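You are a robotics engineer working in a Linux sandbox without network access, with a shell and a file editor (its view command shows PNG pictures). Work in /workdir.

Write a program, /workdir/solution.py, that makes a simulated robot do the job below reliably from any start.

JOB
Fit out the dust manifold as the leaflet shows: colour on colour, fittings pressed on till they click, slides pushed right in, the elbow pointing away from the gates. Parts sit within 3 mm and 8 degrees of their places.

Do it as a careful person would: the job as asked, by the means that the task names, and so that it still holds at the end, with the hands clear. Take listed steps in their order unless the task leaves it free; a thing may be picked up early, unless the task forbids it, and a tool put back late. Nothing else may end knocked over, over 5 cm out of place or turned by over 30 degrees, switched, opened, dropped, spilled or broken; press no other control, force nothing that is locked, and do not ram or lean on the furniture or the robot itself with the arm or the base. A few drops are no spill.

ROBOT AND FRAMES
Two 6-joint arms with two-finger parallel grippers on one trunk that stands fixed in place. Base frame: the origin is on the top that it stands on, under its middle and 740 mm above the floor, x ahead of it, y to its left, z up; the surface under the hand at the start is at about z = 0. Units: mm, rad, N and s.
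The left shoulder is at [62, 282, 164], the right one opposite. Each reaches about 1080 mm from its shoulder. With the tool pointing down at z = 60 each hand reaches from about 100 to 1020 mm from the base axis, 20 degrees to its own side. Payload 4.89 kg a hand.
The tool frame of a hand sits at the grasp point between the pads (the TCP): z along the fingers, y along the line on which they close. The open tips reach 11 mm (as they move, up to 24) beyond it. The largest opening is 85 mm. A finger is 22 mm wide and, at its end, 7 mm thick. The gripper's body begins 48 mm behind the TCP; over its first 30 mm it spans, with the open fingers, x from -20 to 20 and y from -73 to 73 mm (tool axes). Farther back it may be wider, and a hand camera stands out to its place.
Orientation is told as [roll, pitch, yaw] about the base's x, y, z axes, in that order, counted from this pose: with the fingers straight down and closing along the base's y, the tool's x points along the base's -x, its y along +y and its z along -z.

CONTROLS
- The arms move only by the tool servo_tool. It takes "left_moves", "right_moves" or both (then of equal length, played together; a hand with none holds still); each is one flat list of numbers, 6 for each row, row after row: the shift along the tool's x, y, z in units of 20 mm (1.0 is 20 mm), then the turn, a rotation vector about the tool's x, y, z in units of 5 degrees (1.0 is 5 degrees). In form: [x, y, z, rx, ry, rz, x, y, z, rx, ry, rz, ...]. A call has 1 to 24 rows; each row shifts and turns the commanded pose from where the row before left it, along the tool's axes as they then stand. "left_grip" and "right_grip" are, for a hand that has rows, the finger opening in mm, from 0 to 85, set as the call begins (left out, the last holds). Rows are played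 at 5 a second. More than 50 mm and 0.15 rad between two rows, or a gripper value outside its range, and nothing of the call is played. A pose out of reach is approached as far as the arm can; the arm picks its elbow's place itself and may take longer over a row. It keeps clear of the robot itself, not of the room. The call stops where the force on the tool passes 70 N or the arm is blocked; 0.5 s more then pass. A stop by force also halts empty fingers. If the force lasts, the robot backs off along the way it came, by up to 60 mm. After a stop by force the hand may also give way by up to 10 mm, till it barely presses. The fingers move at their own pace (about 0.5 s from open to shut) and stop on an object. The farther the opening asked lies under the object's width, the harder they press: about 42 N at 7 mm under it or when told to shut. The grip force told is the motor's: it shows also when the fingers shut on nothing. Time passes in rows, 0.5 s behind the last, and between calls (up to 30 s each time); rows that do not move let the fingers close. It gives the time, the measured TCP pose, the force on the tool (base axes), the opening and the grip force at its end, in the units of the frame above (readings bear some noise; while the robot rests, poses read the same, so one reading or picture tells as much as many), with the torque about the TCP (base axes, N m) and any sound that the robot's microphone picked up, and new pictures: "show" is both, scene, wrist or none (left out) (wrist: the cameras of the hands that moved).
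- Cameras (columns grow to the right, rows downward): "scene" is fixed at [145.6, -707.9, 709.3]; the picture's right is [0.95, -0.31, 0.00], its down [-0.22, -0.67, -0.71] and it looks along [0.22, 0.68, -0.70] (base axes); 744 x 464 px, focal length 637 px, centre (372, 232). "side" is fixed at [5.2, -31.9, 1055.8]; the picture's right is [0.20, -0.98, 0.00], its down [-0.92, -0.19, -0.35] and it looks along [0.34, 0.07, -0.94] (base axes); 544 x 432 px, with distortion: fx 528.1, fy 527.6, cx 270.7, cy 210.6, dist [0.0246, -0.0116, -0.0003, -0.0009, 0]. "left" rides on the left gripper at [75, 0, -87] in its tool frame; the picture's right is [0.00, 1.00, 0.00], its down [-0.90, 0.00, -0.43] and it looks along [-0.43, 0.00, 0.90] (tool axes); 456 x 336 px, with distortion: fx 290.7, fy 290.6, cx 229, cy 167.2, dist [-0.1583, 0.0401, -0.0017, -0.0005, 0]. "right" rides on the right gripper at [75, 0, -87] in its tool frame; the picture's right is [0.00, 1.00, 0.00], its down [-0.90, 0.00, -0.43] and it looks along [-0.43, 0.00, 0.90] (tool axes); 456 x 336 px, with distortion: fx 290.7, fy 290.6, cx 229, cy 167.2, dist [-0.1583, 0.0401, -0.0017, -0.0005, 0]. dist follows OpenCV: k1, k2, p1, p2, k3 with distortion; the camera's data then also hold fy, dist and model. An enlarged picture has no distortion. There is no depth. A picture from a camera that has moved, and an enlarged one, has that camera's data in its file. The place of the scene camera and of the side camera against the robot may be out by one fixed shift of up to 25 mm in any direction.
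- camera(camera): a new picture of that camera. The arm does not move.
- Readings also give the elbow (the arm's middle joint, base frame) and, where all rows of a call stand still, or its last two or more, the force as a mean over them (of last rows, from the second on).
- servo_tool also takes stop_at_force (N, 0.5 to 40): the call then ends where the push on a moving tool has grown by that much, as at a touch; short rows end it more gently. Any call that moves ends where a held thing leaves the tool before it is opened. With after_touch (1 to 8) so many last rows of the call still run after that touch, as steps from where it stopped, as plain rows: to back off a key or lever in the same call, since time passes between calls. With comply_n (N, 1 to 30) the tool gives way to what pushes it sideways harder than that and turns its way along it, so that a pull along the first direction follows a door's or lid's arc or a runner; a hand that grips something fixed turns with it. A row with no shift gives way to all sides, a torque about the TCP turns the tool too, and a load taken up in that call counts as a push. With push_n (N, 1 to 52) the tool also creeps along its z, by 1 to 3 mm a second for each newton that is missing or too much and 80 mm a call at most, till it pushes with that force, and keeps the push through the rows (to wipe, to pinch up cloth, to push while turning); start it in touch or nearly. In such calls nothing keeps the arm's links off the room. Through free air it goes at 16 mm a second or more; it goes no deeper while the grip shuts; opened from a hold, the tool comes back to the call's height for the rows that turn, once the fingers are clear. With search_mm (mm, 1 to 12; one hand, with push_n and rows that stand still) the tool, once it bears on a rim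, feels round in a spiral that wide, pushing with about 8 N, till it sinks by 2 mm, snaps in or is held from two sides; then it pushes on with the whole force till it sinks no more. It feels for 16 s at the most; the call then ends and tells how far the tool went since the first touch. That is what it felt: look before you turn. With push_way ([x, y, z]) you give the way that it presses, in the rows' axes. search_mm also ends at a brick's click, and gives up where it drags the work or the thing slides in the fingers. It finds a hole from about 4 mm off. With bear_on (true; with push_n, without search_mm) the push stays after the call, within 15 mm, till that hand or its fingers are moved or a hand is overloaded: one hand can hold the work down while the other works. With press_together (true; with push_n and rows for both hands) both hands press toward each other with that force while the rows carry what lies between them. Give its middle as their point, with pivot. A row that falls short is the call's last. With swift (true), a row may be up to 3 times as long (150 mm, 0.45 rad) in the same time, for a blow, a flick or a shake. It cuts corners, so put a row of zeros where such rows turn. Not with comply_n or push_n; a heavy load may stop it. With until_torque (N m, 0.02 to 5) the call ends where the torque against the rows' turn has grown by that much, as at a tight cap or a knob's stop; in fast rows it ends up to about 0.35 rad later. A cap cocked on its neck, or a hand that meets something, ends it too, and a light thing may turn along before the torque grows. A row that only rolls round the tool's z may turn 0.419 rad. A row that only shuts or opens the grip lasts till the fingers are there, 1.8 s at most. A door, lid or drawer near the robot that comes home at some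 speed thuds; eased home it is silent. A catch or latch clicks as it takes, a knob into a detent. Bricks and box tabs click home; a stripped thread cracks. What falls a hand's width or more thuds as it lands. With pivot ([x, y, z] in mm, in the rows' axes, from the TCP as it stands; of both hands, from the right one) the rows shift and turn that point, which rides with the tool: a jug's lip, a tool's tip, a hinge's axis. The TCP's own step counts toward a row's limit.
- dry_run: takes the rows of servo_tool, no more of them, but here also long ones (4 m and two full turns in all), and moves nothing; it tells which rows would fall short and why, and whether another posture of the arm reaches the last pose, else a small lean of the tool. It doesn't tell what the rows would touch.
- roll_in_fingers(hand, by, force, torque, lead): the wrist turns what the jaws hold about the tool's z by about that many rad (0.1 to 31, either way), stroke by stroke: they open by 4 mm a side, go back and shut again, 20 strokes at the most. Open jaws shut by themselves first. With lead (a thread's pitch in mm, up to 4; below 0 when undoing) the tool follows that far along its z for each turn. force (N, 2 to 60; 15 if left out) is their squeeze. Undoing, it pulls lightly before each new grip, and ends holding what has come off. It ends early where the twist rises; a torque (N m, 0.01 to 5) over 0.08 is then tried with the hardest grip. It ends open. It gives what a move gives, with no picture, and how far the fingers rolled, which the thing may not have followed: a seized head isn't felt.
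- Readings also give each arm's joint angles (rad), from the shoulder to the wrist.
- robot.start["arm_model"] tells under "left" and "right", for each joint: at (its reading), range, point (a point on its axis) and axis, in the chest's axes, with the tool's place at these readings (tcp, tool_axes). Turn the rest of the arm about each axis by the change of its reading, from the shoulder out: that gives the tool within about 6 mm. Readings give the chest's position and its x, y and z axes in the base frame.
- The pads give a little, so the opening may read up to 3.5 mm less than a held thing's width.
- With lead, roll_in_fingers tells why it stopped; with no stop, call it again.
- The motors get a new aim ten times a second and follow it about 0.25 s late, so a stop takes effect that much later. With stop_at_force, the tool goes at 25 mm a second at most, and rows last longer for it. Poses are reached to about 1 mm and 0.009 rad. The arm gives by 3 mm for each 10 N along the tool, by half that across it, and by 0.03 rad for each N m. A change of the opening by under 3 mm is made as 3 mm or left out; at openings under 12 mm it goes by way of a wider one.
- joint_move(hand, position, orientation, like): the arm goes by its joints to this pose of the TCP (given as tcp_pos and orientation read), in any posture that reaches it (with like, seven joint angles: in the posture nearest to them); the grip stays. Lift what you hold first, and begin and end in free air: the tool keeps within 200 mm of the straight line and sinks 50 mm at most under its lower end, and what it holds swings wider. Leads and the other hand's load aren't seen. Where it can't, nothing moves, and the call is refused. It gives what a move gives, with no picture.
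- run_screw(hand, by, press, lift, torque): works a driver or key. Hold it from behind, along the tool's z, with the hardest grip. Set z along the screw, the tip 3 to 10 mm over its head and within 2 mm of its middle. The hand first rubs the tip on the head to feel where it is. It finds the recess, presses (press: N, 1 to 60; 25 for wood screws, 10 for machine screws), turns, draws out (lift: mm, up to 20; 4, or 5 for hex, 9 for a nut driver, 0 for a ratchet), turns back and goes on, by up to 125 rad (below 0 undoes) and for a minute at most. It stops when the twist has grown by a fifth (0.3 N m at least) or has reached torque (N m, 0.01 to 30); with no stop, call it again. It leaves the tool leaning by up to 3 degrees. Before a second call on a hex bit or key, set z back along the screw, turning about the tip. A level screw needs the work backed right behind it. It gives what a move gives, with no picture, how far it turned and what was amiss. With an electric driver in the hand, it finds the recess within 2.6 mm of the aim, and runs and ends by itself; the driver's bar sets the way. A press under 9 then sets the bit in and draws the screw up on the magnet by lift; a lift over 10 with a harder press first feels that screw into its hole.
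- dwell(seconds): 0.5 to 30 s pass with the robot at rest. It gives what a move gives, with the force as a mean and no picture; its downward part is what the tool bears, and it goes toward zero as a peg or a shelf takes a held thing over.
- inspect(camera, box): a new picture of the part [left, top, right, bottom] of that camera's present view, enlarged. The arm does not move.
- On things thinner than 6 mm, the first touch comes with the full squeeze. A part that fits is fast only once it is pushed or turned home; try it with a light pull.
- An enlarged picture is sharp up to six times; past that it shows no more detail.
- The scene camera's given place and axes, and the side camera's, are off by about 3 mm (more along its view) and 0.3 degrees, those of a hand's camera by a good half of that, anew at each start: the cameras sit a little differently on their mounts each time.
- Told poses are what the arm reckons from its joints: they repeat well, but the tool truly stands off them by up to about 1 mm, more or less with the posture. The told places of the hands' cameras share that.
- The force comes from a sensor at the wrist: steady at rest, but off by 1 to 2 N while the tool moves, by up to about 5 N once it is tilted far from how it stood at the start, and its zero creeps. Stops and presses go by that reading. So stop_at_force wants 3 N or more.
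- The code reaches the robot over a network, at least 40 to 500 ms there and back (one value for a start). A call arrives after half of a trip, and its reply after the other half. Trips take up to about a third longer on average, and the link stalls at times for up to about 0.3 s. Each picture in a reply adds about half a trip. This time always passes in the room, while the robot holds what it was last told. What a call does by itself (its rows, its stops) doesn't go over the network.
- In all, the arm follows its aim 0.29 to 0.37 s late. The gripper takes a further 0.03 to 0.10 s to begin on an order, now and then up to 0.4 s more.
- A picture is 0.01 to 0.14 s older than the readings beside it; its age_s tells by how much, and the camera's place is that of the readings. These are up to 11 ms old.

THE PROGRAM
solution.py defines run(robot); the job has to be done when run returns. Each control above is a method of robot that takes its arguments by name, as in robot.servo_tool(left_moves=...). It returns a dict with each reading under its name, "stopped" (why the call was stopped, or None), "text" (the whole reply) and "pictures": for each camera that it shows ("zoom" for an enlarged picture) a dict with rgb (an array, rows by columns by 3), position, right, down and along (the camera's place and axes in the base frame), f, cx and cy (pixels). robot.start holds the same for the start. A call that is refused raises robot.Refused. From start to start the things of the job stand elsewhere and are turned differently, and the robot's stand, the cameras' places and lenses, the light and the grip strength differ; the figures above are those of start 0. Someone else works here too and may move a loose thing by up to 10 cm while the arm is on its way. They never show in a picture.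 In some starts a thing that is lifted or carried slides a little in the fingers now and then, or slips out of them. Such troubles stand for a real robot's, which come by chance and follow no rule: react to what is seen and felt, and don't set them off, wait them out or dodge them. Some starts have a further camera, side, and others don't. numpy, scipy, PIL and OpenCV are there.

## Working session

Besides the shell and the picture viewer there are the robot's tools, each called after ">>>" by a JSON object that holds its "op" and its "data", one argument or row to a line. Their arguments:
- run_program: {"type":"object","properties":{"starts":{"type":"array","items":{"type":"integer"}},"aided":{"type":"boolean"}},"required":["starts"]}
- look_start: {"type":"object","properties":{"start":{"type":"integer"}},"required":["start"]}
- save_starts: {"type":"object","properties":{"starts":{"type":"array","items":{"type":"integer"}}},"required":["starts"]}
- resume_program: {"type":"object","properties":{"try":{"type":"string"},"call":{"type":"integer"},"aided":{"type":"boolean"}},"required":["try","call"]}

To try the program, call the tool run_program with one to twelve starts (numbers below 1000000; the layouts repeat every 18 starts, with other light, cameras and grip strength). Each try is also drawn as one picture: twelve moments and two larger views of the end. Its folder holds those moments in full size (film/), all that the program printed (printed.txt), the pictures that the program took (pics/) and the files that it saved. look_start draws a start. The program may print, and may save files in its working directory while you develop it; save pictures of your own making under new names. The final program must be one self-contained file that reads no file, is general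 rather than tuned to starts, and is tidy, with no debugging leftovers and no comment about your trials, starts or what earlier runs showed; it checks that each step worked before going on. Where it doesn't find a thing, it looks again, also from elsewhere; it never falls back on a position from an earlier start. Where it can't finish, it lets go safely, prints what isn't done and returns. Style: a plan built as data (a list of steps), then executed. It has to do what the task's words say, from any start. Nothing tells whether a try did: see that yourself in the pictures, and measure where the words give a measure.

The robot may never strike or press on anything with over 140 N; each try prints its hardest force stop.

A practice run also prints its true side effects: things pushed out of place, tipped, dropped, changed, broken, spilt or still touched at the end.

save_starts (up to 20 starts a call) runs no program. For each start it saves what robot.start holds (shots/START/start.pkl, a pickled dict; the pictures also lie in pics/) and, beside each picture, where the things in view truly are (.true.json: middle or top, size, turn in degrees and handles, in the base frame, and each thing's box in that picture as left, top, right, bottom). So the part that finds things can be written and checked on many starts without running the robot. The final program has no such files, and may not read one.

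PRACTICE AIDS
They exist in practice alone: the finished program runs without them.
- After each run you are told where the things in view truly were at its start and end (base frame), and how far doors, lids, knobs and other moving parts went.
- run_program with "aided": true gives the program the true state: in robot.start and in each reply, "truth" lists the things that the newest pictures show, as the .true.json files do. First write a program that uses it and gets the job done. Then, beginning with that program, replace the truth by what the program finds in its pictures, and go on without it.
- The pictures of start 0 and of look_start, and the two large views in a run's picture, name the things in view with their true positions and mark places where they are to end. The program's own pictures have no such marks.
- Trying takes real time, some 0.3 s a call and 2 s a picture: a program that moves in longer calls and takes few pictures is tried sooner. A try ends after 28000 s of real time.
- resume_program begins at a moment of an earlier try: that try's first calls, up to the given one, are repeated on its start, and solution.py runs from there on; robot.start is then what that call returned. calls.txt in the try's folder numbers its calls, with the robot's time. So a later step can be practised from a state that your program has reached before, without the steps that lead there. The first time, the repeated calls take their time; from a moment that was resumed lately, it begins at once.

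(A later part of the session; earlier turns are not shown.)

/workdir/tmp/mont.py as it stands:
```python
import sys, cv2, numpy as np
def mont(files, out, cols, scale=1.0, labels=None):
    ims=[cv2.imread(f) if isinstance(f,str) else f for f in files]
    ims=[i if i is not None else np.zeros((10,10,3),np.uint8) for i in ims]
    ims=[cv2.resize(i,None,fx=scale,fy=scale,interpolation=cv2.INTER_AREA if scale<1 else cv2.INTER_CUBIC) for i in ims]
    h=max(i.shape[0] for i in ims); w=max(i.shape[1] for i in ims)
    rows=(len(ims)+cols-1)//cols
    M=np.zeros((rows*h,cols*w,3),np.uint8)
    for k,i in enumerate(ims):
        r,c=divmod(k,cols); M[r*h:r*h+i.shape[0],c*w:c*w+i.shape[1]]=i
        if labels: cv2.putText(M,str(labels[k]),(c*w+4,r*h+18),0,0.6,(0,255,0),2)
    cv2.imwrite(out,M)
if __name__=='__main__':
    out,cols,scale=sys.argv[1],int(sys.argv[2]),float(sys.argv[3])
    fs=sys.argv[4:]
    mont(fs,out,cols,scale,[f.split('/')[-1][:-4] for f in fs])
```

>>> {"op": "run_program", "data": {
  "starts": [241,242,243,244,245,246,247,248,249,250,251,252],
  "aided": false
}}

```text
start 241: the program ran to its end; ended at 560 s after 366 calls; force stops 0; side effects: none; picture: runs/047_start241/film.png
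truly, at the start (base frame, mm): manifold base middle [243.0, 8.0, 37.0], turned -146.0 degrees; gate slide middle [187.0, -215.0, 29.0], turned -90.0 degrees; gate slide middle [298.0, -203.0, 29.0], turned -132.0 degrees; gate slide middle [396.0, -205.0, 23.0], turned 97.0 degrees; red blast gate middle [278.0, 280.0, 29.0], turned -86.0 degrees; red hose cuff middle [415.0, 374.0, 30.0], turned -80.0 degrees; yellow blast gate middle [366.0, 286.0, 29.0], turned -86.0 degrees; blue blast gate middle [188.0, 233.0, 29.0], turned -91.0 degrees; blue hose cuff middle [328.0, 381.0, 34.0], turned 138.0 degrees; outlet elbow middle [390.0, -296.0, 29.0], turned -102.0 degrees; blanking cap middle [193.0, -275.0, 18.0], turned -79.0 degrees; blanking cap middle [275.0, -305.0, 18.0], turned -90.0 degrees; leaflet middle [549.0, 76.0, 133.0], turned -90.0 degrees; slide board middle [275.0, -260.0, 9.0], turned -90.0 degrees; gate board middle [276.0, 325.0, 5.0], turned -86.0 degrees
truly, at the end (base frame, mm): manifold base middle [243.0, 8.0, 37.0], turned -146.0 degrees; gate slide middle [291.0, 97.0, 90.0], turned -146.0 degrees; gate slide middle [143.0, -4.0, 90.0], turned -145.0 degrees; gate slide middle [217.0, 46.0, 90.0], turned -146.0 degrees; red blast gate middle [297.0, 88.0, 82.0], turned -146.0 degrees; red hose cuff middle [297.0, 88.0, 114.0], turned -147.0 degrees; yellow blast gate middle [223.0, 38.0, 82.0], turned -146.0 degrees; yellow hose cuff middle [223.0, 38.0, 114.0], turned 35.0 degrees; blue blast gate middle [148.0, -13.0, 82.0], turned -145.0 degrees; blue hose cuff middle [148.0, -13.0, 114.0], turned 126.0 degrees; outlet elbow middle [276.0, -40.0, 96.0], turned -145.0 degrees; blanking cap middle [195.0, -82.0, 71.0], turned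 -50.0 degrees; blanking cap middle [344.0, 19.0, 71.0], turned -99.0 degrees; gate board middle [276.0, 325.0, 5.0], turned -86.0 degrees
red cuff: the red cuff is not where it was

start 242: the program ran to its end; ended at 578 s after 374 calls; force stops 0; side effects: none; picture: runs/047_start242/film.png
truly, at the start (base frame, mm): manifold base middle [258.0, -39.0, 37.0], turned -86.0 degrees; gate slide middle [187.0, -265.0, 29.0], turned -90.0 degrees; gate slide middle [275.0, -265.0, 29.0], turned -90.0 degrees; gate slide middle [404.0, -250.0, 20.0], turned 166.0 degrees; red blast gate middle [275.0, 225.0, 29.0], turned -90.0 degrees; red hose cuff middle [398.0, 367.0, 30.0], turned 21.0 degrees; yellow blast gate middle [372.0, 194.0, 29.0], turned -104.0 degrees; yellow hose cuff middle [40.0, 292.0, 25.0], turned 159.0 degrees; blue blast gate middle [149.0, 181.0, 26.0], turned -123.0 degrees; blue hose cuff middle [226.0, 358.0, 34.0], turned -50.0 degrees; outlet elbow middle [442.0, -469.0, 20.0], turned -56.0 degrees; blanking cap middle [187.0, -355.0, 18.0], turned -90.0 degrees; blanking cap middle [275.0, -355.0, 18.0], turned -90.0 degrees; leaflet middle [544.0, 1.0, 133.0], turned -88.0 degrees; slide board middle [275.0, -310.0, 9.0], turned -90.0 degrees; gate board middle [275.0, 270.0, 5.0], turned -90.0 degrees
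truly, at the end (base frame, mm): manifold base middle [258.0, -39.0, 37.0], turned -86.0 degrees; gate slide middle [206.0, 48.0, 90.0], turned -86.0 degrees; gate slide middle [212.0, -42.0, 90.0], turned -86.0 degrees; gate slide middle [219.0, -132.0, 90.0], turned -86.0 degrees; red blast gate middle [216.0, 48.0, 82.0], turned -86.0 degrees; red hose cuff middle [216.0, 48.0, 114.0], turned -68.0 degrees; yellow blast gate middle [222.0, -41.0, 82.0], turned -86.0 degrees; yellow hose cuff middle [222.0, -41.0, 114.0], turned 112.0 degrees; blue blast gate middle [229.0, -131.0, 82.0], turned -86.0 degrees; blue hose cuff middle [229.0, -131.0, 114.0], turned -160.0 degrees; outlet elbow middle [316.0, -34.0, 96.0], turned -86.0 degrees; blanking cap middle [313.0, -125.0, 71.0], turned -38.0 degrees; blanking cap middle [300.0, 55.0, 71.0], turned -11.0 degrees; slide board middle [275.0, -310.0, 9.0], turned -90.0 degrees

start 243: the program ran to its end; ended at 635 s after 389 calls; force stops 0; side effects: none; picture: runs/047_start243/film.png
truly, at the start (base frame, mm): manifold base middle [261.0, -48.0, 37.0], turned 164.0 degrees; gate slide middle [178.0, -298.0, 29.0], turned 76.0 degrees; gate slide middle [295.0, -230.0, 12.0], turned 40.0 degrees; gate slide middle [362.0, -315.0, 29.0], turned -94.0 degrees; red blast gate middle [275.0, 175.0, 29.0], turned -90.0 degrees; red hose cuff middle [415.0, 280.0, 30.0], turned -98.0 degrees; yellow blast gate middle [401.0, 140.0, 27.0], turned -160.0 degrees; yellow hose cuff middle [129.0, 288.0, 29.0], turned 52.0 degrees; blue blast gate middle [187.0, 175.0, 29.0], turned -90.0 degrees; blue hose cuff middle [275.0, 265.0, 34.0], turned -90.0 degrees; outlet elbow middle [359.0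, -389.0, 29.0], turned 45.0 degrees; blanking cap middle [180.0, -392.0, 18.0], turned -94.0 degrees; blanking cap middle [268.0, -398.0, 18.0], turned -94.0 degrees; leaflet middle [545.0, -70.0, 133.0], turned -90.0 degrees; slide board middle [271.0, -353.0, 9.0], turned -94.0 degrees; gate board middle [275.0, 220.0, 5.0], turned -90.0 degrees
truly, at the end (base frame, mm): manifold base middle [261.0, -48.0, 37.0], turned 164.0 degrees; gate slide middle [274.0, -4.0, 90.0], turned 164.0 degrees; gate slide middle [360.0, -28.0, 90.0], turned 167.0 degrees; gate slide middle [187.0, 20.0, 90.0], turned 164.0 degrees; red blast gate middle [357.0, -38.0, 82.0], turned 166.0 degrees; red hose cuff middle [357.0, -38.0, 114.0], turned -156.0 degrees; yellow blast gate middle [271.0, -14.0, 82.0], turned 164.0 degrees; yellow hose cuff middle [271.0, -14.0, 114.0], turned -7.0 degrees; blue blast gate middle [184.0, 11.0, 82.0], turned 164.0 degrees; blue hose cuff middle [184.0, 11.0, 114.0], turned -119.0 degrees; outlet elbow middle [246.0, -104.0, 96.0], turned 167.0 degrees; blanking cap middle [161.0, -70.0, 71.0], turned -116.0 degrees; blanking cap middle [335.0, -119.0, 71.0], turned -140.0 degrees; slide board middle [276.0, -349.0, 9.0], turned -94.0 degrees
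right cap: the left hand did not arrive: it fell short

start 244: the program ran to its end; ended at 747 s after 366 calls; force stops 0; side effects: none; picture: runs/047_start244/film.png
truly, at the start (base frame, mm): manifold base middle [268.0, 53.0, 37.0], turned 175.0 degrees; gate slide middle [187.0, -265.0, 29.0], turned -90.0 degrees; gate slide middle [275.0, -265.0, 29.0], turned -90.0 degrees; gate slide middle [363.0, -265.0, 29.0], turned -90.0 degrees; red blast gate middle [275.0, 225.0, 29.0], turned -90.0 degrees; red hose cuff middle [412.0, 316.0, 31.0], turned 99.0 degrees; yellow blast gate middle [377.0, 242.0, 29.0], turned 17.0 degrees; yellow hose cuff middle [183.0, 329.0, 34.0], turned -156.0 degrees; blue blast gate middle [154.0, 225.0, 29.0], turned -165.0 degrees; blue hose cuff middle [272.0, 341.0, 34.0], turned -4.0 degrees; outlet elbow middle [416.0, -381.0, 23.0], turned -15.0 degrees; blanking cap middle [187.0, -355.0, 18.0], turned -90.0 degrees; blanking cap middle [266.0, -336.0, 18.0], turned 134.0 degrees; leaflet middle [555.0, -47.0, 133.0], turned -89.0 degrees; slide board middle [275.0, -310.0, 9.0], turned -90.0 degrees; gate board middle [275.0, 270.0, 5.0], turned -90.0 degrees
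truly, at the end (base frame, mm): manifold base middle [268.0, 53.0, 37.0], turned 175.0 degrees; gate slide middle [361.0, 92.0, 90.0], turned 175.0 degrees; gate slide middle [271.0, 99.0, 90.0], turned 176.0 degrees; gate slide middle [181.0, 106.0, 90.0], turned 175.0 degrees; red blast gate middle [360.0, 82.0, 82.0], turned 175.0 degrees; red hose cuff middle [360.0, 82.0, 114.0], turned 39.0 degrees; yellow blast gate middle [270.0, 89.0, 82.0], turned 175.0 degrees; yellow hose cuff middle [270.0, 89.0, 114.0], turned -174.0 degrees; blue blast gate middle [181.0, 96.0, 82.0], turned 175.0 degrees; blue hose cuff middle [181.0, 96.0, 114.0], turned -44.0 degrees; outlet elbow middle [263.0, -5.0, 96.0], turned 175.0 degrees; blanking cap middle [174.0, 12.0, 71.0], turned -180.0 degrees; blanking cap middle [354.0, -2.0, 71.0], turned 80.0 degrees; slide board middle [275.0, -310.0, 9.0], turned -90.0 degrees

start 245: the program ran to its end; ended at 711 s after 376 calls; force stops 0; side effects: none; picture: runs/047_start245/film.png
truly, at the start (base frame, mm): manifold base middle [402.0, 14.0, 37.0], turned -74.0 degrees; gate slide middle [287.0, -215.0, 29.0], turned -90.0 degrees; gate slide middle [375.0, -215.0, 29.0], turned -90.0 degrees; gate slide middle [463.0, -215.0, 29.0], turned -90.0 degrees; red blast gate middle [341.0, 296.0, 29.0], turned -179.0 degrees; red hose cuff middle [504.0, 415.0, 29.0], turned -150.0 degrees; yellow blast gate middle [516.0, 303.0, 25.0], turned -93.0 degrees; yellow hose cuff middle [233.0, 341.0, 30.0], turned 41.0 degrees; blue blast gate middle [254.0, 239.0, 27.0], turned -175.0 degrees; blue hose cuff middle [429.0, 377.0, 34.0], turned -146.0 degrees; outlet elbow middle [459.0, -367.0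, 24.0], turned 11.0 degrees; blanking cap middle [287.0, -305.0, 18.0], turned -90.0 degrees; blanking cap middle [375.0, -305.0, 18.0], turned -90.0 degrees; leaflet middle [648.0, 17.0, 133.0], turned -92.0 degrees; gate board middle [375.0, 320.0, 5.0], turned -90.0 degrees; slide board middle [375.0, -260.0, 9.0], turned -90.0 degrees
truly, at the end (base frame, mm): manifold base middle [402.0, 14.0, 37.0], turned -74.0 degrees; gate slide middle [382.0, -86.0, 90.0], turned -74.0 degrees; gate slide middle [358.0, 1.0, 90.0], turned -74.0 degrees; gate slide middle [333.0, 88.0, 90.0], turned -74.0 degrees; red blast gate middle [343.0, 91.0, 82.0], turned -74.0 degrees; red hose cuff middle [343.0, 91.0, 114.0], turned 165.0 degrees; yellow blast gate middle [368.0, 4.0, 82.0], turned -74.0 degrees; yellow hose cuff middle [368.0, 4.0, 114.0], turned 89.0 degrees; blue blast gate middle [392.0, -82.0, 82.0], turned -74.0 degrees; blue hose cuff middle [392.0, -82.0, 114.0], turned 167.0 degrees; outlet elbow middle [458.0, 30.0, 96.0], turned -74.0 degrees; blanking cap middle [473.0, -60.0, 71.0], turned -75.0 degrees; blanking cap middle [424.0, 114.0, 71.0], turned -67.0 degrees; gate board middle [375.0, 320.0, 5.0], turned -90.0 degrees

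start 246: the program ran to its end; ended at 691 s after 379 calls; force stops 0; side effects: none; picture: runs/047_start246/film.png
truly, at the start (base frame, mm): manifold base middle [288.0, 22.0, 37.0], turned 11.0 degrees; gate slide middle [230.0, -265.0, 29.0], turned 134.0 degrees; gate slide middle [331.0, -213.0, 22.0], turned 24.0 degrees; gate slide middle [447.0, -213.0, 22.0], turned -39.0 degrees; red blast gate middle [334.0, 220.0, 29.0], turned -94.0 degrees; red hose cuff middle [452.0, 336.0, 34.0], turned -69.0 degrees; yellow blast gate middle [422.0, 213.0, 29.0], turned -94.0 degrees; yellow hose cuff middle [135.0, 296.0, 25.0], turned 115.0 degrees; blue blast gate middle [238.0, 244.0, 29.0], turned -86.0 degrees; blue hose cuff middle [343.0, 342.0, 34.0], turned 2.0 degrees; outlet elbow middle [456.0, -390.0, 26.0], turned -64.0 degrees; blanking cap middle [246.0, -351.0, 18.0], turned -86.0 degrees; blanking cap middle [333.0, -345.0, 18.0], turned -86.0 degrees; gate board middle [337.0, 265.0, 5.0], turned -94.0 degrees; leaflet middle [595.0, -20.0, 133.0], turned -90.0 degrees; slide board middle [330.0, -300.0, 9.0], turned -86.0 degrees
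truly, at the end (base frame, mm): manifold base middle [288.0, 22.0, 37.0], turned 11.0 degrees; gate slide middle [385.0, -6.0, 90.0], turned 11.0 degrees; gate slide middle [208.0, -40.0, 90.0], turned 10.0 degrees; gate slide middle [297.0, -23.0, 90.0], turned 11.0 degrees; red blast gate middle [206.0, -30.0, 82.0], turned 11.0 degrees; red hose cuff middle [206.0, -30.0, 114.0], turned -126.0 degrees; yellow blast gate middle [295.0, -13.0, 82.0], turned 11.0 degrees; yellow hose cuff middle [295.0, -13.0, 114.0], turned 127.0 degrees; blue blast gate middle [383.0, 4.0, 82.0], turned 11.0 degrees; blue hose cuff middle [383.0, 4.0, 114.0], turned -67.0 degrees; outlet elbow middle [278.0, 80.0, 96.0], turned 10.0 degrees; blanking cap middle [368.0, 86.0, 71.0], turned -15.0 degrees; blanking cap middle [191.0, 53.0, 71.0], turned -42.0 degrees; slide board middle [330.0, -300.0, 9.0], turned -86.0 degrees
elbow: the elbow is not where it was

start 247: the program ran to its end; ended at 589 s after 376 calls; force stops 0; side effects: none; picture: runs/047_start247/film.png
truly, at the start (base frame, mm): manifold base middle [327.0, -94.0, 37.0], turned -83.0 degrees; gate slide middle [237.0, -315.0, 29.0], turned -90.0 degrees; gate slide middle [325.0, -315.0, 29.0], turned -90.0 degrees; gate slide middle [413.0, -315.0, 29.0], turned -90.0 degrees; red blast gate middle [325.0, 175.0, 29.0], turned -90.0 degrees; red hose cuff middle [462.0, 252.0, 31.0], turned 120.0 degrees; yellow blast gate middle [422.0, 149.0, 29.0], turned -55.0 degrees; yellow hose cuff middle [141.0, 283.0, 25.0], turned -36.0 degrees; blue blast gate middle [224.0, 136.0, 29.0], turned -29.0 degrees; blue hose cuff middle [278.0, 324.0, 30.0], turned 89.0 degrees;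 outlet elbow middle [484.0, -415.0, 23.0], turned -25.0 degrees; blanking cap middle [260.0, -398.0, 18.0], turned -94.0 degrees; blanking cap middle [325.0, -405.0, 18.0], turned -90.0 degrees; leaflet middle [598.0, -119.0, 133.0], turned -88.0 degrees; gate board middle [325.0, 220.0, 5.0], turned -90.0 degrees; slide board middle [325.0, -360.0, 9.0], turned -90.0 degrees
truly, at the end (base frame, mm): manifold base middle [328.0, -93.0, 37.0], turned -83.0 degrees; gate slide middle [271.0, -9.0, 90.0], turned -83.0 degrees; gate slide middle [282.0, -99.0, 90.0], turned -83.0 degrees; gate slide middle [293.0, -188.0, 90.0], turned -83.0 degrees; red blast gate middle [282.0, -8.0, 82.0], turned -83.0 degrees; red hose cuff middle [282.0, -8.0, 114.0], turned 72.0 degrees; yellow blast gate middle [292.0, -98.0, 82.0], turned -83.0 degrees; yellow hose cuff middle [292.0, -98.0, 114.0], turned -104.0 degrees; blue blast gate middle [303.0, -187.0, 82.0], turned -83.0 degrees; blue hose cuff middle [303.0, -187.0, 114.0], turned -22.0 degrees; outlet elbow middle [386.0, -87.0, 96.0], turned -83.0 degrees; blanking cap middle [386.0, -177.0, 71.0], turned -136.0 degrees; blanking cap middle [365.0, 2.0, 71.0], turned -64.0 degrees; slide board middle [325.0, -360.0, 9.0], turned -90.0 degrees
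yellow gate's slide: the slide 2 slipped out of the fingers
red cuff: the red cuff is not where it was

start 248: the program ran to its end; ended at 694 s after 397 calls; force stops 0; side effects: none; picture: runs/047_start248/film.png
truly, at the start (base frame, mm): manifold base middle [299.0, -97.0, 37.0], turned -11.0 degrees; gate slide middle [258.0, -350.0, 29.0], turned -97.0 degrees; gate slide middle [344.0, -358.0, 29.0], turned 55.0 degrees; gate slide middle [433.0, -370.0, 29.0], turned -97.0 degrees; red blast gate middle [325.0, 125.0, 29.0], turned -90.0 degrees; red hose cuff middle [408.0, 253.0, 34.0], turned 39.0 degrees; yellow blast gate middle [461.0, 138.0, 27.0], turned -109.0 degrees; yellow hose cuff middle [97.0, 146.0, 25.0], turned 24.0 degrees; blue blast gate middle [204.0, 74.0, 26.0], turned 123.0 degrees; blue hose cuff middle [271.0, 251.0, 34.0], turned -36.0 degrees; outlet elbow middle [461.0, -479.0, 28.0], turned -19.0 degrees; blanking cap middle [248.0, -440.0, 18.0], turned -97.0 degrees; blanking cap middle [336.0, -450.0, 18.0], turned -97.0 degrees; leaflet middle [606.0, -104.0, 133.0], turned -89.0 degrees; gate board middle [325.0, 170.0, 5.0], turned -90.0 degrees; slide board middle [341.0, -405.0, 9.0], turned -97.0 degrees
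truly, at the end (base frame, mm): manifold base middle [300.0, -96.0, 37.0], turned -11.0 degrees; gate slide middle [203.0, -124.0, 90.0], turned -11.0 degrees; gate slide middle [379.0, -159.0, 90.0], turned -11.0 degrees; gate slide middle [291.0, -141.0, 90.0], turned -11.0 degrees; red blast gate middle [204.0, -114.0, 82.0], turned -11.0 degrees; red hose cuff middle [204.0, -114.0, 114.0], turned 6.0 degrees; yellow blast gate middle [292.0, -131.0, 82.0], turned -11.0 degrees; yellow hose cuff middle [292.0, -131.0, 114.0], turned -19.0 degrees; blue blast gate middle [381.0, -149.0, 82.0], turned -11.0 degrees; blue hose cuff middle [381.0, -149.0, 114.0], turned -63.0 degrees; outlet elbow middle [311.0, -39.0, 96.0], turned -12.0 degrees; blanking cap middle [397.0, -67.0, 71.0], turned -139.0 degrees; blanking cap middle [221.0, -31.0, 71.0], turned -43.0 degrees; slide board middle [341.0, -405.0, 9.0], turned -97.0 degrees

start 249: the program ran to its end; ended at 826 s after 413 calls; force stops 0; side effects: none; picture: runs/047_start249/film.png
truly, at the start (base frame, mm): manifold base middle [304.0, -85.0, 37.0], turned -77.0 degrees; gate slide middle [187.0, -315.0, 29.0], turned -90.0 degrees; gate slide middle [275.0, -315.0, 29.0], turned -90.0 degrees; gate slide middle [363.0, -315.0, 29.0], turned -90.0 degrees; red blast gate middle [274.0, 188.0, 29.0], turned 32.0 degrees; red hose cuff middle [348.0, 282.0, 34.0], turned 145.0 degrees; yellow blast gate middle [396.0, 175.0, 29.0], turned 161.0 degrees; blue blast gate middle [173.0, 148.0, 29.0], turned -178.0 degrees; blue hose cuff middle [275.0, 265.0, 34.0], turned -90.0 degrees; outlet elbow middle [439.0, -448.0, 25.0], turned 4.0 degrees; blanking cap middle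 [229.0, -386.0, 18.0], turned -53.0 degrees; blanking cap middle [316.0, -401.0, 18.0], turned 170.0 degrees; leaflet middle [542.0, -123.0, 133.0], turned -92.0 degrees; gate board middle [275.0, 220.0, 5.0], turned -90.0 degrees; slide board middle [275.0, -360.0, 9.0], turned -90.0 degrees
truly, at the end (base frame, mm): manifold base middle [304.0, -85.0, 37.0], turned -77.0 degrees; gate slide middle [279.0, -182.0, 90.0], turned -78.0 degrees; gate slide middle [240.0, -7.0, 90.0], turned -78.0 degrees; gate slide middle [260.0, -95.0, 90.0], turned -77.0 degrees; red blast gate middle [250.0, -5.0, 82.0], turned -78.0 degrees; red hose cuff middle [250.0, -5.0, 114.0], turned 83.0 degrees; yellow blast gate middle [270.0, -92.0, 82.0], turned -77.0 degrees; yellow hose cuff middle [270.0, -92.0, 114.0], turned -45.0 degrees; blue blast gate middle [289.0, -180.0, 82.0], turned -78.0 degrees; blue hose cuff middle [289.0, -180.0, 114.0], turned -138.0 degrees; outlet elbow middle [361.0, -72.0, 96.0], turned -77.0 degrees; blanking cap middle [371.0, -162.0, 71.0], turned -20.0 degrees; blanking cap middle [332.0, 14.0, 71.0], turned 177.0 degrees; slide board middle [275.0, -360.0, 9.0], turned -90.0 degrees
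red cuff: the red cuff does not click home

start 250: the program ran to its end; ended at 1842 s after 993 calls; force stops 1, the hardest at 70 N; side effects: none; picture: runs/047_start250/film.png
truly, at the start (base frame, mm): manifold base middle [364.0, -15.0, 37.0], turned -118.0 degrees; gate slide middle [283.0, -252.0, 29.0], turned -97.0 degrees; gate slide middle [385.0, -239.0, 26.0], turned -63.0 degrees; gate slide middle [503.0, -267.0, 19.0], turned 3.0 degrees; red blast gate middle [375.0, 225.0, 29.0], turned -90.0 degrees; red hose cuff middle [461.0, 379.0, 30.0], turned -17.0 degrees; yellow blast gate middle [463.0, 225.0, 29.0], turned -90.0 degrees; yellow hose cuff middle [124.0, 185.0, 25.0], turned -51.0 degrees; blue blast gate middle [285.0, 247.0, 29.0], turned 95.0 degrees; blue hose cuff middle [300.0, 346.0, 34.0], turned 85.0 degrees; outlet elbow middle [453.0, -367.0, 30.0], turned -55.0 degrees; blanking cap middle [273.0, -341.0, 18.0], turned -97.0 degrees; blanking cap middle [363.0, -324.0, 18.0], turned 101.0 degrees; leaflet middle [648.0, 18.0, 133.0], turned -93.0 degrees; slide board middle [365.0, -307.0, 9.0], turned -97.0 degrees; gate board middle [375.0, 270.0, 5.0], turned -90.0 degrees
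truly, at the end (base frame, mm): manifold base middle [365.0, -15.0, 37.0], turned -118.0 degrees; gate slide middle [283.0, -252.0, 29.0], turned -97.0 degrees; gate slide middle [385.0, -239.0, 26.0], turned -63.0 degrees; gate slide middle [503.0, -267.0, 19.0], turned 3.0 degrees; red blast gate middle [375.0, 225.0, 29.0], turned -90.0 degrees; red hose cuff middle [461.0, 379.0, 30.0], turned -17.0 degrees; yellow blast gate middle [463.0, 225.0, 29.0], turned -90.0 degrees; yellow hose cuff middle [124.0, 185.0, 25.0], turned -51.0 degrees; blue blast gate middle [375.0, 82.0, 82.0], turned -118.0 degrees; blue hose cuff middle [300.0, 346.0, 34.0], turned 85.0 degrees; outlet elbow middle [416.0, -42.0, 96.0], turned -118.0 degrees; blanking cap middle [365.0, -117.0, 71.0], turned -130.0 degrees; blanking cap middle [449.0, 42.0, 71.0], turned 134.0 degrees; slide board middle [365.0, -307.0, 9.0], turned -97.0 degrees
left cap: the base is not where it was
blue gate: the blue gate does not click home
blue gate: the blue gate does not click home
blue gate: the blue gate does not click home
blue gate: the blue gate does not click home
blue gate: the blue gate does not click home
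blue gate: the blue gate does not click home
blue gate: the blue gate does not click home
blue gate: the blue gate does not click home
blue gate: the blue gate does not click home
blue gate: the blue gate does not click home
blue gate: the blue gate does not click home
blue gate: the blue gate does not click home
Stopped, gave up on the blue gate. Not done: blue gate, red gate, yellow gate, blue gate's slide, red gate's slide, yellow gate's slide, blue cuff, red cuff, yellow cuff.

start 251: the program ran to its end; ended at 647 s after 417 calls; force stops 0; side effects: none; picture: runs/047_start251/film.png
truly, at the start (base frame, mm): manifold base middle [244.0, -51.0, 37.0], turned 177.0 degrees; gate slide middle [187.0, -315.0, 29.0], turned -90.0 degrees; gate slide middle [276.0, -254.0, 17.0], turned -92.0 degrees; gate slide middle [399.0, -289.0, 22.0], turned 94.0 degrees; red blast gate middle [294.0, 144.0, 29.0], turned 44.0 degrees; red hose cuff middle [355.0, 245.0, 34.0], turned -2.0 degrees; yellow blast gate middle [388.0, 134.0, 27.0], turned -4.0 degrees; yellow hose cuff middle [56.0, 166.0, 25.0], turned 130.0 degrees; blue blast gate middle [184.0, 148.0, 29.0], turned -7.0 degrees; blue hose cuff middle [357.0, 325.0, 30.0], turned -117.0 degrees; outlet elbow middle [407.0, -444.0, 27.0], turned -2.0 degrees; blanking cap middle [205.0, -396.0, 18.0], turned -122.0 degrees; blanking cap middle [275.0, -405.0, 18.0], turned -90.0 degrees; leaflet middle [559.0, -98.0, 133.0], turned -90.0 degrees; gate board middle [275.0, 220.0, 5.0], turned -90.0 degrees; slide board middle [275.0, -360.0, 9.0], turned -90.0 degrees
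truly, at the end (base frame, mm): manifold base middle [243.0, -52.0, 37.0], turned 177.0 degrees; gate slide middle [156.0, -1.0, 90.0], turned 177.0 degrees; gate slide middle [336.0, -10.0, 90.0], turned 177.0 degrees; gate slide middle [246.0, -5.0, 90.0], turned 177.0 degrees; red blast gate middle [335.0, -20.0, 82.0], turned 177.0 degrees; red hose cuff middle [335.0, -20.0, 114.0], turned -52.0 degrees; yellow blast gate middle [245.0, -16.0, 82.0], turned 177.0 degrees; yellow hose cuff middle [245.0, -16.0, 114.0], turned 143.0 degrees; blue blast gate middle [155.0, -11.0, 82.0], turned 177.0 degrees; blue hose cuff middle [155.0, -11.0, 114.0], turned -137.0 degrees; outlet elbow middle [241.0, -110.0, 96.0], turned 177.0 degrees; blanking cap middle [151.0, -95.0, 71.0], turned -106.0 degrees; blanking cap middle [331.0, -104.0, 71.0], turned -20.0 degrees; slide board middle [275.0, -360.0, 9.0], turned -90.0 degrees
red gate: the red gate slipped out of the fingers
red gate's slide: the slide 3 slipped out of the fingers

start 252: the program ran to its end; ended at 647 s after 387 calls; force stops 0; side effects: none; picture: runs/047_start252/film.png
truly, at the start (base frame, mm): manifold base middle [292.0, 65.0, 37.0], turned 172.0 degrees; gate slide middle [233.0, -235.0, 29.0], turned 174.0 degrees; gate slide middle [315.0, -221.0, 29.0], turned -92.0 degrees; gate slide middle [403.0, -224.0, 29.0], turned -92.0 degrees; red blast gate middle [338.0, 324.0, 29.0], turned 11.0 degrees; red hose cuff middle [465.0, 360.0, 30.0], turned -4.0 degrees; yellow blast gate middle [424.0, 214.0, 25.0], turned -93.0 degrees; yellow hose cuff middle [181.0, 378.0, 30.0], turned -60.0 degrees; blue blast gate middle [218.0, 214.0, 25.0], turned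 -3.0 degrees; blue hose cuff middle [378.0, 406.0, 34.0], turned -36.0 degrees; outlet elbow middle [430.0, -343.0, 29.0], turned -9.0 degrees; blanking cap middle [224.0, -307.0, 18.0], turned -92.0 degrees; blanking cap middle [312.0, -163.0, 15.0], turned -94.0 degrees; leaflet middle [584.0, 50.0, 133.0], turned -86.0 degrees; slide board middle [314.0, -266.0, 9.0], turned -92.0 degrees; gate board middle [325.0, 320.0, 5.0], turned -90.0 degrees
truly, at the end (base frame, mm): manifold base middle [292.0, 64.0, 37.0], turned 172.0 degrees; gate slide middle [387.0, 98.0, 90.0], turned 173.0 degrees; gate slide middle [208.0, 122.0, 90.0], turned 173.0 degrees; gate slide middle [298.0, 109.0, 90.0], turned 173.0 degrees; red blast gate middle [386.0, 88.0, 82.0], turned 172.0 degrees; red hose cuff middle [386.0, 88.0, 114.0], turned -62.0 degrees; yellow blast gate middle [297.0, 99.0, 82.0], turned 173.0 degrees; yellow hose cuff middle [297.0, 99.0, 114.0], turned -118.0 degrees; blue blast gate middle [208.0, 112.0, 82.0], turned 173.0 degrees; blue hose cuff middle [208.0, 112.0, 114.0], turned -72.0 degrees; outlet elbow middle [284.0, 7.0, 96.0], turned 173.0 degrees; blanking cap middle [196.0, 28.0, 71.0], turned -29.0 degrees; blanking cap middle [375.0, 5.0, 71.0], turned -102.0 degrees; gate board middle [325.0, 320.0, 5.0], turned -90.0 degrees
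yellow gate's slide: the slide 2 slipped out of the fingers
```

```bash
cd /workdir; ls runs/047_start250/pics | head -60; head -70 runs/047_start250/calls.txt | cut -c1-200; grep -n "def spigot_colours" -A28 src/*.py
```

```text
000_left.json
000_left.png
000_right.json
000_right.png
000_scene.json
000_scene.png
000_side.json
000_side.png
010_right.json
010_right.png
013_right.json
013_right.png
017_left.json
017_left.png
022_right.json
022_right.png
024_right.json
024_right.png
025_zoom.json
025_zoom.png
026_zoom.json
026_zoom.png
028_zoom.json
028_zoom.png
030_zoom.json
030_zoom.png
031_zoom.json
031_zoom.png
032_zoom.json
032_zoom.png
034_zoom.json
034_zoom.png
035_zoom.json
035_zoom.png
036_zoom.json
036_zoom.png
038_zoom.json
038_zoom.png
039_zoom.json
039_zoom.png
040_zoom.json
040_zoom.png
042_zoom.json
042_zoom.png
043_zoom.json
043_zoom.png
046_right.json
046_right.png
047_zoom.json
047_zoom.png
048_zoom.json
048_zoom.png
050_zoom.json
050_zoom.png
051_zoom.json
051_zoom.png
052_zoom.json
052_zoom.png
056_right.json
056_right.png
1 1.0 s servo_tool
2 2.5 s servo_tool
3 4.2 s servo_tool
4 5.3 s servo_tool
5 6.8 s servo_tool
6 10.5 s servo_tool
7 12.9 s servo_tool
8 13.2 s camera
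9 16.4 s servo_tool
10 16.7 s camera
11 22.7 s servo_tool
12 27.1 s servo_tool
13 27.4 s camera
14 32.9 s servo_tool
15 38.5 s servo_tool
16 38.8 s camera
17 42.1 s servo_tool
18 42.4 s camera
19 43.2 s inspect
20 45.2 s inspect
21 50.5 s inspect
22 52.7 s inspect
23 54.7 s inspect
24 56.7 s inspect
25 58.8 s inspect
26 61.4 s inspect
27 63.5 s inspect
28 65.6 s inspect
29 67.8 s inspect
30 70.5 s inspect
31 72.9 s inspect
32 75.0 s inspect
33 79.2 s servo_tool
34 79.5 s camera
35 82.3 s inspect
36 84.5 s inspect
37 86.5 s inspect
38 88.7 s inspect
39 90.7 s inspect
40 96.7 s servo_tool
41 97.0 s camera
42 97.8 s inspect
43 99.4 s inspect
44 101.5 s inspect
45 106.1 s servo_tool
46 108.0 s servo_tool
47 108.3 s camera
48 109.3 s inspect
49 116.4 s servo_tool
50 116.7 s camera
51 120.4 s servo_tool
52 120.7 s camera
53 124.5 s servo_tool
54 128.8 s servo_tool
55 129.2 s camera
56 129.9 s inspect
57 134.3 s servo_tool
58 135.6 s servo_tool
59 138.5 s servo_tool
60 138.8 s inspect
61 141.0 s servo_tool
62 143.5 s servo_tool
63 145.4 s servo_tool
64 147.1 s servo_tool
65 147.4 s inspect
66 152.2 s servo_tool
67 152.6 s camera
68 155.4 s dwell
69 162.3 s servo_tool
70 165.6 s servo_tool
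src/40_search.py:168:def spigot_colours(picture, T):
src/40_search.py-169-    """The colours of the front row of spigots of a base in pose T, or None if they are not plain to see."""
src/40_search.py-170-    a = np.radians(np.arange(0, 360, 10))
src/40_search.py-171-    rim = np.stack([16.4 * np.cos(a), FRONT_ROW + 16.4 * np.sin(a), np.full_like(a, BASE_TOP + 12)], 1)
src/40_search.py-172-    shares = [{colour: colour_share(picture, apply(T, rim + x * X), colour) for colour in COLOURS} for x in SPIGOT_X]
src/40_search.py-173-    order = max(itertools.permutations(COLOURS), key=lambda order: sum(map(dict.get, shares, order)))
src/40_search.py-174-    return order if np.median(list(map(dict.get, shares, order))) > 0.3 else None
```

View /workdir/runs/047_start250/film.png

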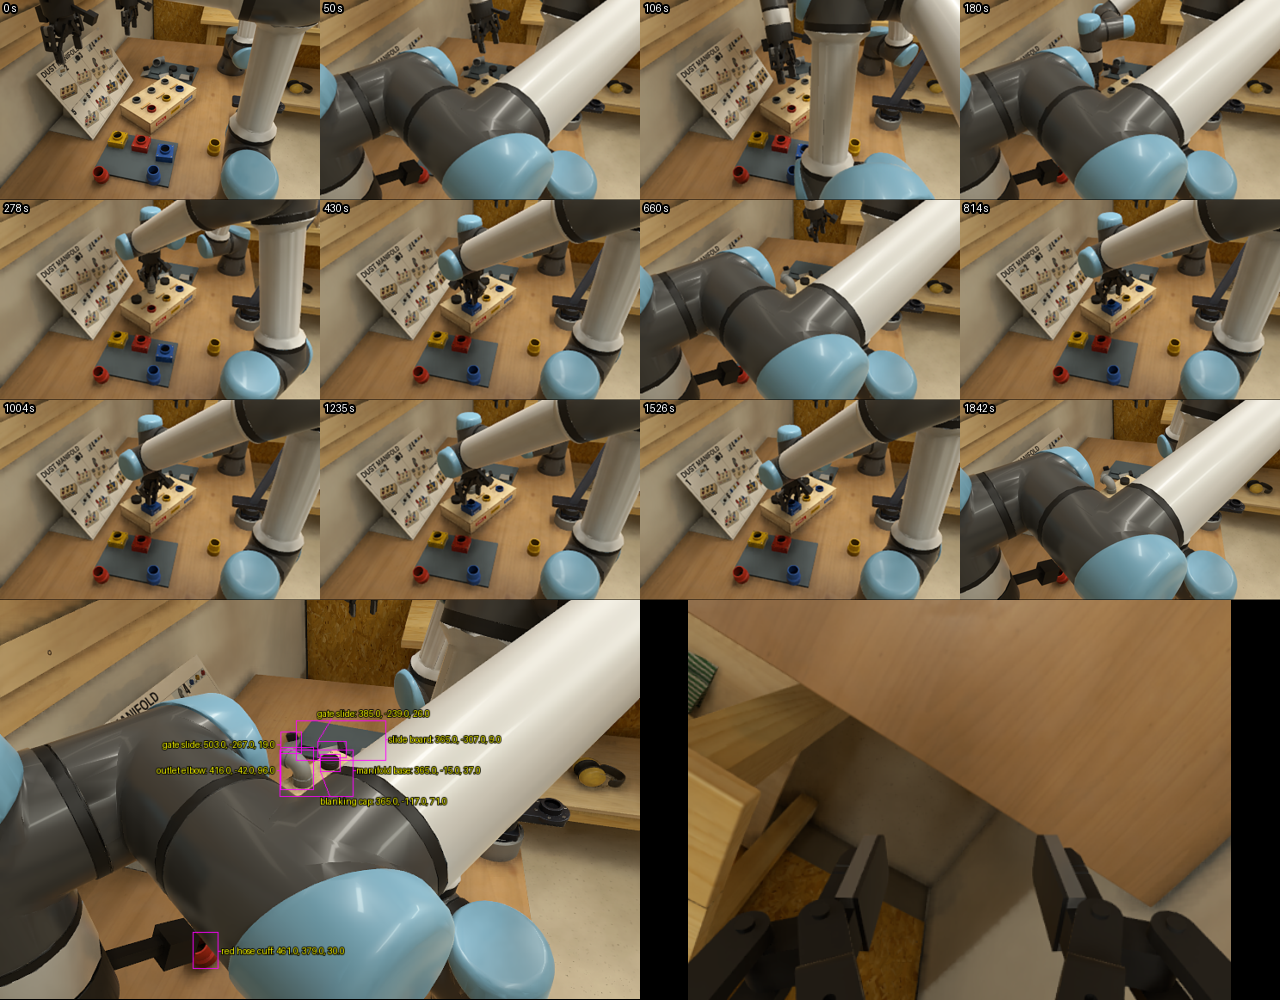

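```bash
cd /workdir; P=runs/047_start250/pics; python3 tmp/mont.py tmp/m250.png 3 1.3 $P/010_right.png $P/013_right.png $P/017_left.png $P/022_right.png $P/024_right.png $P/046_right.png; cat src/30_picture.py; cat dev/vt.py
```

```text
# ======================================================================================
# Pictures, and fitting shapes to their edges
# ======================================================================================

class Picture:
    """A picture without distortion. camera is its pose: x to the right, y down, z along the view."""

    def __init__(self, shot, forward=0.0):
        self.f, self.centre = float(shot["f"]), np.array([shot["cx"], shot["cy"]]) - 0.5
        rgb = np.asarray(shot["rgb"])
        if np.any(shot.get("dist", 0)):
            lens, plain = (np.array([[self.f, 0, self.centre[0]], [0, fy, self.centre[1]], [0, 0, 1]])
                           for fy in (shot["fy"], self.f))
            rgb = cv2.undistort(rgb, lens, np.asarray(shot["dist"], float), None, plain)
        axes = np.column_stack([shot["right"], shot["down"], shot["along"]])
        self.camera = pose(Rotation.from_matrix(axes).as_matrix(), shot["position"]) @ shift(0, 0, forward)
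        self.eye = self.camera[:3, 3]
        self.rgb, self.size = rgb.astype(np.float32), np.array(rgb.shape[1::-1])
        self.robot = np.full(rgb.shape[:2], np.inf, np.float32)   # depth of the robot, where it shows
        self.screen = self.robot                                  # the same with other things added
        self.smoothed = {}

    def project(self, points):
        """Pixels and depths of points."""
        p = (np.asarray(points, float) - self.eye) @ self.camera[:3, :3]
        depth = np.maximum(p[..., 2], 1.0)
        return self.centre + self.f * p[..., :2] / depth[..., None], depth

    def rays(self, pixels):
        """The lines of sight through pixels, for a depth of 1."""
        xy = (np.asarray(pixels, float) - self.centre) / self.f
        return np.concatenate([xy, np.ones_like(xy[..., :1])], -1) @ self.camera[:3, :3].T

    def at_height(self, pixels, z):
        """The points of the level z that show at these pixels."""
        rays = self.rays(pixels)
        return self.eye + rays * ((z - self.eye[2]) / np.minimum(rays[..., 2:], -0.05))

    def smooth(self, sigma):
        sigma = max(0.7, round(sigma * 2) / 2)
        if sigma not in self.smoothed:
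            self.smoothed[sigma] = cv2.GaussianBlur(self.rgb, (0, 0), sigma)
        return self.smoothed[sigma]

    def mark_robot(self, centres, radii):
        pixels, depths = self.project(centres)
        for k in np.argsort(radii - depths):
            if depths[k] > 1.3 * radii[k] and np.abs(pixels[k]).max() < 5000:
                size = self.f * (radii[k] + 1) * np.linalg.norm(centres[k] - self.eye) / depths[k] ** 2
                cv2.circle(self.robot, np.int32(pixels[k]), int(size + 1), float(depths[k] - radii[k]), -1)

    def screen_with(self, things, floor=0.0):
        """Let these things hide what lies behind them, as far as they rise over the floor."""
        rays = self.rays(np.moveaxis(np.mgrid[1.5:self.size[1]:4, 1.5:self.size[0]:4][::-1], 0, -1))
        lengths, nearest = np.linalg.norm(rays, axis=-1), np.full(rays.shape[:2], np.inf, np.float32)
        for thing in things:
            near = np.linalg.norm(np.cross(rays, thing.middle - self.eye), axis=-1) < (thing.kind.radius + 3) * lengths
            depths, gaps = np.zeros(near.sum()), 0
            for _ in range(14):
                depths += gaps / lengths[near]
                gaps = np.minimum(thing.distance(self.eye + depths[:, None] * rays[near]) - 1, 500)
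            met = (gaps < 1.5) & (self.eye[2] + depths * rays[near][:, 2] > floor)
            nearest[near] = np.minimum(nearest[near], np.where(met, depths + 5, np.inf))
        self.screen = np.minimum(self.robot, cv2.resize(nearest, tuple(self.size), interpolation=cv2.INTER_NEAREST))

    def shows(self, points):
        """Which points lie in the picture, and not behind its screen."""
        pixels, depths = self.project(points)
        inside = np.all((pixels >= 3) & (pixels < self.size - 3), axis=-1)
        u, v = np.moveaxis(np.where(inside[..., None], pixels, 0).astype(int), -1, 0)
        return inside & (depths < self.screen[v, u])

    def outline(self, shape, T, every=1):
        """Points and tangents, in the shape's frame, of its edges that show in the picture."""
        eye = apply(inverse(T), self.eye)
        points, tangents = shape.edge_points(eye)[::every], shape.edges[::every, 3:6]
        shown = self.shows(apply(T, points))
        shown[shown] = shape.shows(points[shown], eye)
        return points[shown], tangents[shown]

    def match(self, T, outline, reach):
        """Look for an edge within reach (mm) to both sides of each outline point.

        Gives the points, the normals across edge and line of sight, how far along these the
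        edge lies, and its strength from 0 to 1.
        """
        points, tangents = apply(T, outline[0]), outline[1] @ T[:3, :3].T
        normals = np.cross(unit(points - self.eye), tangents)
        keep = np.linalg.norm(normals, axis=1) > 0.25
        points, tangents, normals = points[keep], tangents[keep], unit(normals[keep])
        if not len(points):
            return points, normals, np.zeros(0), np.zeros(0)
        pixels, depths = self.project(points)
        along = unit(self.project(points + tangents)[0] - pixels)
        across = along[:, ::-1] * [-1, 1]
        scale = np.sum((self.project(points + normals)[0] - pixels) * across, 1)
        per_mm = self.f / np.median(depths)
        step = max(0.6, reach * per_mm / 9)
        count = int(np.ceil(reach * per_mm / step)) + 2
        ladder = np.arange(-count, count + 1) * step
        line = pixels[:, None] + across[:, None] * ladder[:, None]
        aside = along[:, None] * max(1.0, 0.6 * per_mm)
        profile = sum(sample(self.smooth(step * 0.9), line + k * aside) for k in (-1, 0, 1)) / 3
        slope = np.linalg.norm(profile[:, 2:] - profile[:, :-2], axis=2) / (profile.mean((1, 2))[:, None] + 30)
        left, middle, right = slope[:, :-2], slope[:, 1:-1], slope[:, 2:]
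        bulge = np.maximum(2 * middle - left - right, 1e-6)
        offsets = (ladder[2:-2] + step * 0.5 * (right - left) / bulge) / scale[:, None]
        strengths = np.where((middle >= left) & (middle > right), middle ** 2 / (middle ** 2 + 0.07 ** 2), 0)
        best = np.argmax(strengths * middle ** 0.25 * np.exp(-1.5 * np.minimum(np.abs(offsets) / reach, 5) ** 2), 1)
        pick = np.arange(len(points)), best
        return points, normals, np.where(strengths[pick] > 0, offsets[pick], 0), strengths[pick]


def sample(image, pixels):
    pixels = pixels.astype(np.float32)
    return cv2.remap(image, pixels[..., 0], pixels[..., 1], cv2.INTER_LINEAR, borderMode=cv2.BORDER_REPLICATE)


FREE = np.eye(6)
LEVEL, ON_TABLE = FREE[:, [0, 1, 2, 5]], FREE[:, [0, 1, 5]]
COARSE, FINE = (6, 4, 3, 2), (2, 1.4, 1, 0.7, 0.7)


def fit(picture, shape, T, reaches=COARSE + FINE, freedom=FREE, every=1):
    """Move pose T till the shape's outline lies on the picture's edges.

    The columns of freedom are the allowed motions (shift, then turn, in the base frame's axes).
    """
    damping = freedom.T @ np.diag([1, 1, 1, 600, 600, 600]) @ freedom * 0.02
    for reach in reaches:
        outline = picture.outline(shape, T, every)
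        for _ in range(2):
            points, normals, offsets, strengths = picture.match(T, outline, reach)
            if len(points) < 12:
                return T
            middle = points.mean(0)
            J = np.hstack([normals, np.cross(points - middle, normals)]) @ freedom
            move = np.zeros(J.shape[1])
            for width in (1.0, 0.5, 0.3):
                weights = strengths / (1 + ((offsets - J @ move) / (width * reach)) ** 2) ** 2
                move = np.linalg.solve(J.T @ (J * weights[:, None]) + damping * reach ** 2, J.T @ (weights * offsets))
            move = freedom @ move
            T = shift(move[:3]) @ about(middle, pose(twist(move[3:]))) @ T
    return T


def agreement(picture, shape, T, tolerance=0.5):
    """The share of the shape's outline that lies on edges, with weight on its worst direction."""
    tolerance = max(tolerance, 1.1 * np.linalg.norm(T[:3, 3] - picture.eye) / picture.f)
    _, normals, offsets, strengths = picture.match(T, picture.outline(shape, T), 2 * tolerance)
    hits, flat = strengths * np.exp(-(offsets / tolerance) ** 2), normals @ picture.camera[:3, :2]
    shares = np.linalg.eigvals(np.linalg.solve(flat.T @ flat + 3 * np.eye(2), flat.T @ (flat * hits[:, None]))).real
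    return 0.75 * shares.min() + 0.25 * shares.max()


def clutter(picture, shape, T):
    """Of the picture's edges within the shape's outline, the share that the shape does not explain."""
    pixels, depths = picture.project(apply(T, picture.outline(shape, T)[0]))
    if len(pixels) < 12:
        return 1.0
    per_mm = picture.f / np.median(depths)
    shades = np.uint8(np.clip(100 * np.log(picture.smooth(0.35 * per_mm) / 30 + 1), 0, 255))
    edges = (cv2.Canny(shades, 90 / per_mm, 180 / per_mm, L2gradient=True) > 0) & np.isinf(picture.screen)
    inside, explained = np.zeros((2, *edges.shape), np.uint8)
    cv2.fillConvexPoly(inside, cv2.convexHull(np.int32(pixels + 0.5)), 1)
    for pixel in np.int32(pixels + 0.5):
        cv2.circle(explained, pixel, round(1.5 * per_mm), 1, -1)
    return np.sum(edges & (inside > explained)) / (np.sum(edges & (inside + explained > 0)) + 20 * per_mm)
import json,glob,sys,os,pickle,time
exec(''.join(open(f).read() for f in sorted(glob.glob('/workdir/src/*.py'))))
def load(f):
    f=f.replace('.png','').replace('.json','')
    c=json.load(open(f+'.json')); c['rgb']=cv2.imread(f+'.png')[...,::-1]
    return Picture(c)
def dataset():
    out={}
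    for f in sorted(glob.glob('/workdir/runs/00[89]_*/data.pkl')):
        out[int(f.split('start')[1].split('/')[0])]=pickle.load(open(f,'rb'))
    return dict(sorted(out.items()))
def pic(e):
    p=Picture(e['shot']); p.mark_robot(*e['body']); return p
def draw(pic,items,s=2,col=(0,255,0)):
    im=cv2.resize(np.clip(pic.rgb[...,::-1],0,255).astype(np.uint8),None,fx=s,fy=s,interpolation=cv2.INTER_CUBIC)
    for shape,T in items:
        l,t=pic.outline(shape,T)
        for u in pic.project(apply(T,l))[0]:
            u=((u+.5)*s-.5); cv2.circle(im,(int(u[0]*16),int(u[1]*16)),int(12*min(s,1.5)),col,-1,cv2.LINE_AA,4)
    return im
sys.path.insert(0,'/workdir/tmp')
from mont import mont
def heading(v): return np.degrees(np.arctan2(v[1], v[0]))
def desc(T): return f"at {T[:3,3].round(1)} yaw {heading(T[:3,0]):.1f} tilt {angle_between(T[:3,2],Z):.1f}"
def rect(pic,T,xr,yr,s=4,grid=10):
    xs=np.arange(xr[0],xr[1],1/s)+.5/s; ys=np.arange(yr[1],yr[0],-1/s)-.5/s
    G=np.stack([*np.meshgrid(xs,ys),np.zeros((len(ys),len(xs)))],-1)
    im=np.ascontiguousarray(np.clip(sample(pic.rgb,pic.project(apply(T,G))[0]),0,255)[...,::-1].astype(np.uint8))
    for x in range(int(np.ceil(xr[0]/grid))*grid,xr[1],grid):
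        for y in range(int(np.ceil(yr[0]/grid))*grid,yr[1],grid):
            cv2.circle(im,(int((x-xr[0])*s),int((yr[1]-y)*s)),2 if x==0 or y==0 else 1,(0,255,0),-1)
    return im
import re
def logged(run):
    """yield (picture file, line index, lines) for each picture of a logged run"""
    files=[f for f in sorted(glob.glob(f'/workdir/runs/{run}/pics/*.png'),key=lambda f:int(os.path.basename(f).split('_')[0])) if '/000_' not in f]
    L=open(f'/workdir/runs/{run}/log.txt').read().split('\n'); out=[]
    for i,l in enumerate(L):
        m=re.search(r' pic(\d+) ',l)
        if m: out.append((files[int(m[1])-1],i,L))
    return out
def parse(l):
    m=re.search(r': (.*?) (-?\d\.\d\d) \[(.*?)\] yaw (\S+) tilt (\S+)',l)
    return m[1],float(m[2]),shift(*map(float,m[3].split()))@turn(Z,float(m[4]))
def restore(run,n,layout=0):
    """World as it was at state_n.pkl, on a kinematic fake robot"""
    from fake import Fake
    st=pickle.load(open(f'/workdir/runs/{run}/state_{n}.pkl','rb'))
    w=World(Fake(layout),all_things()); w.spigot_colours=st['colours']
    for name,t in w.things.items():
        t.pose,h,t.seat,t.front_known=st[name]; t.host=h and w.things[h]
    for h in w.hands: h.joints=h.rests[0].copy(); h.pose=h.arm.chain(h.joints)[0][0]
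    return w,make_plan(w.spigot_colours)
```

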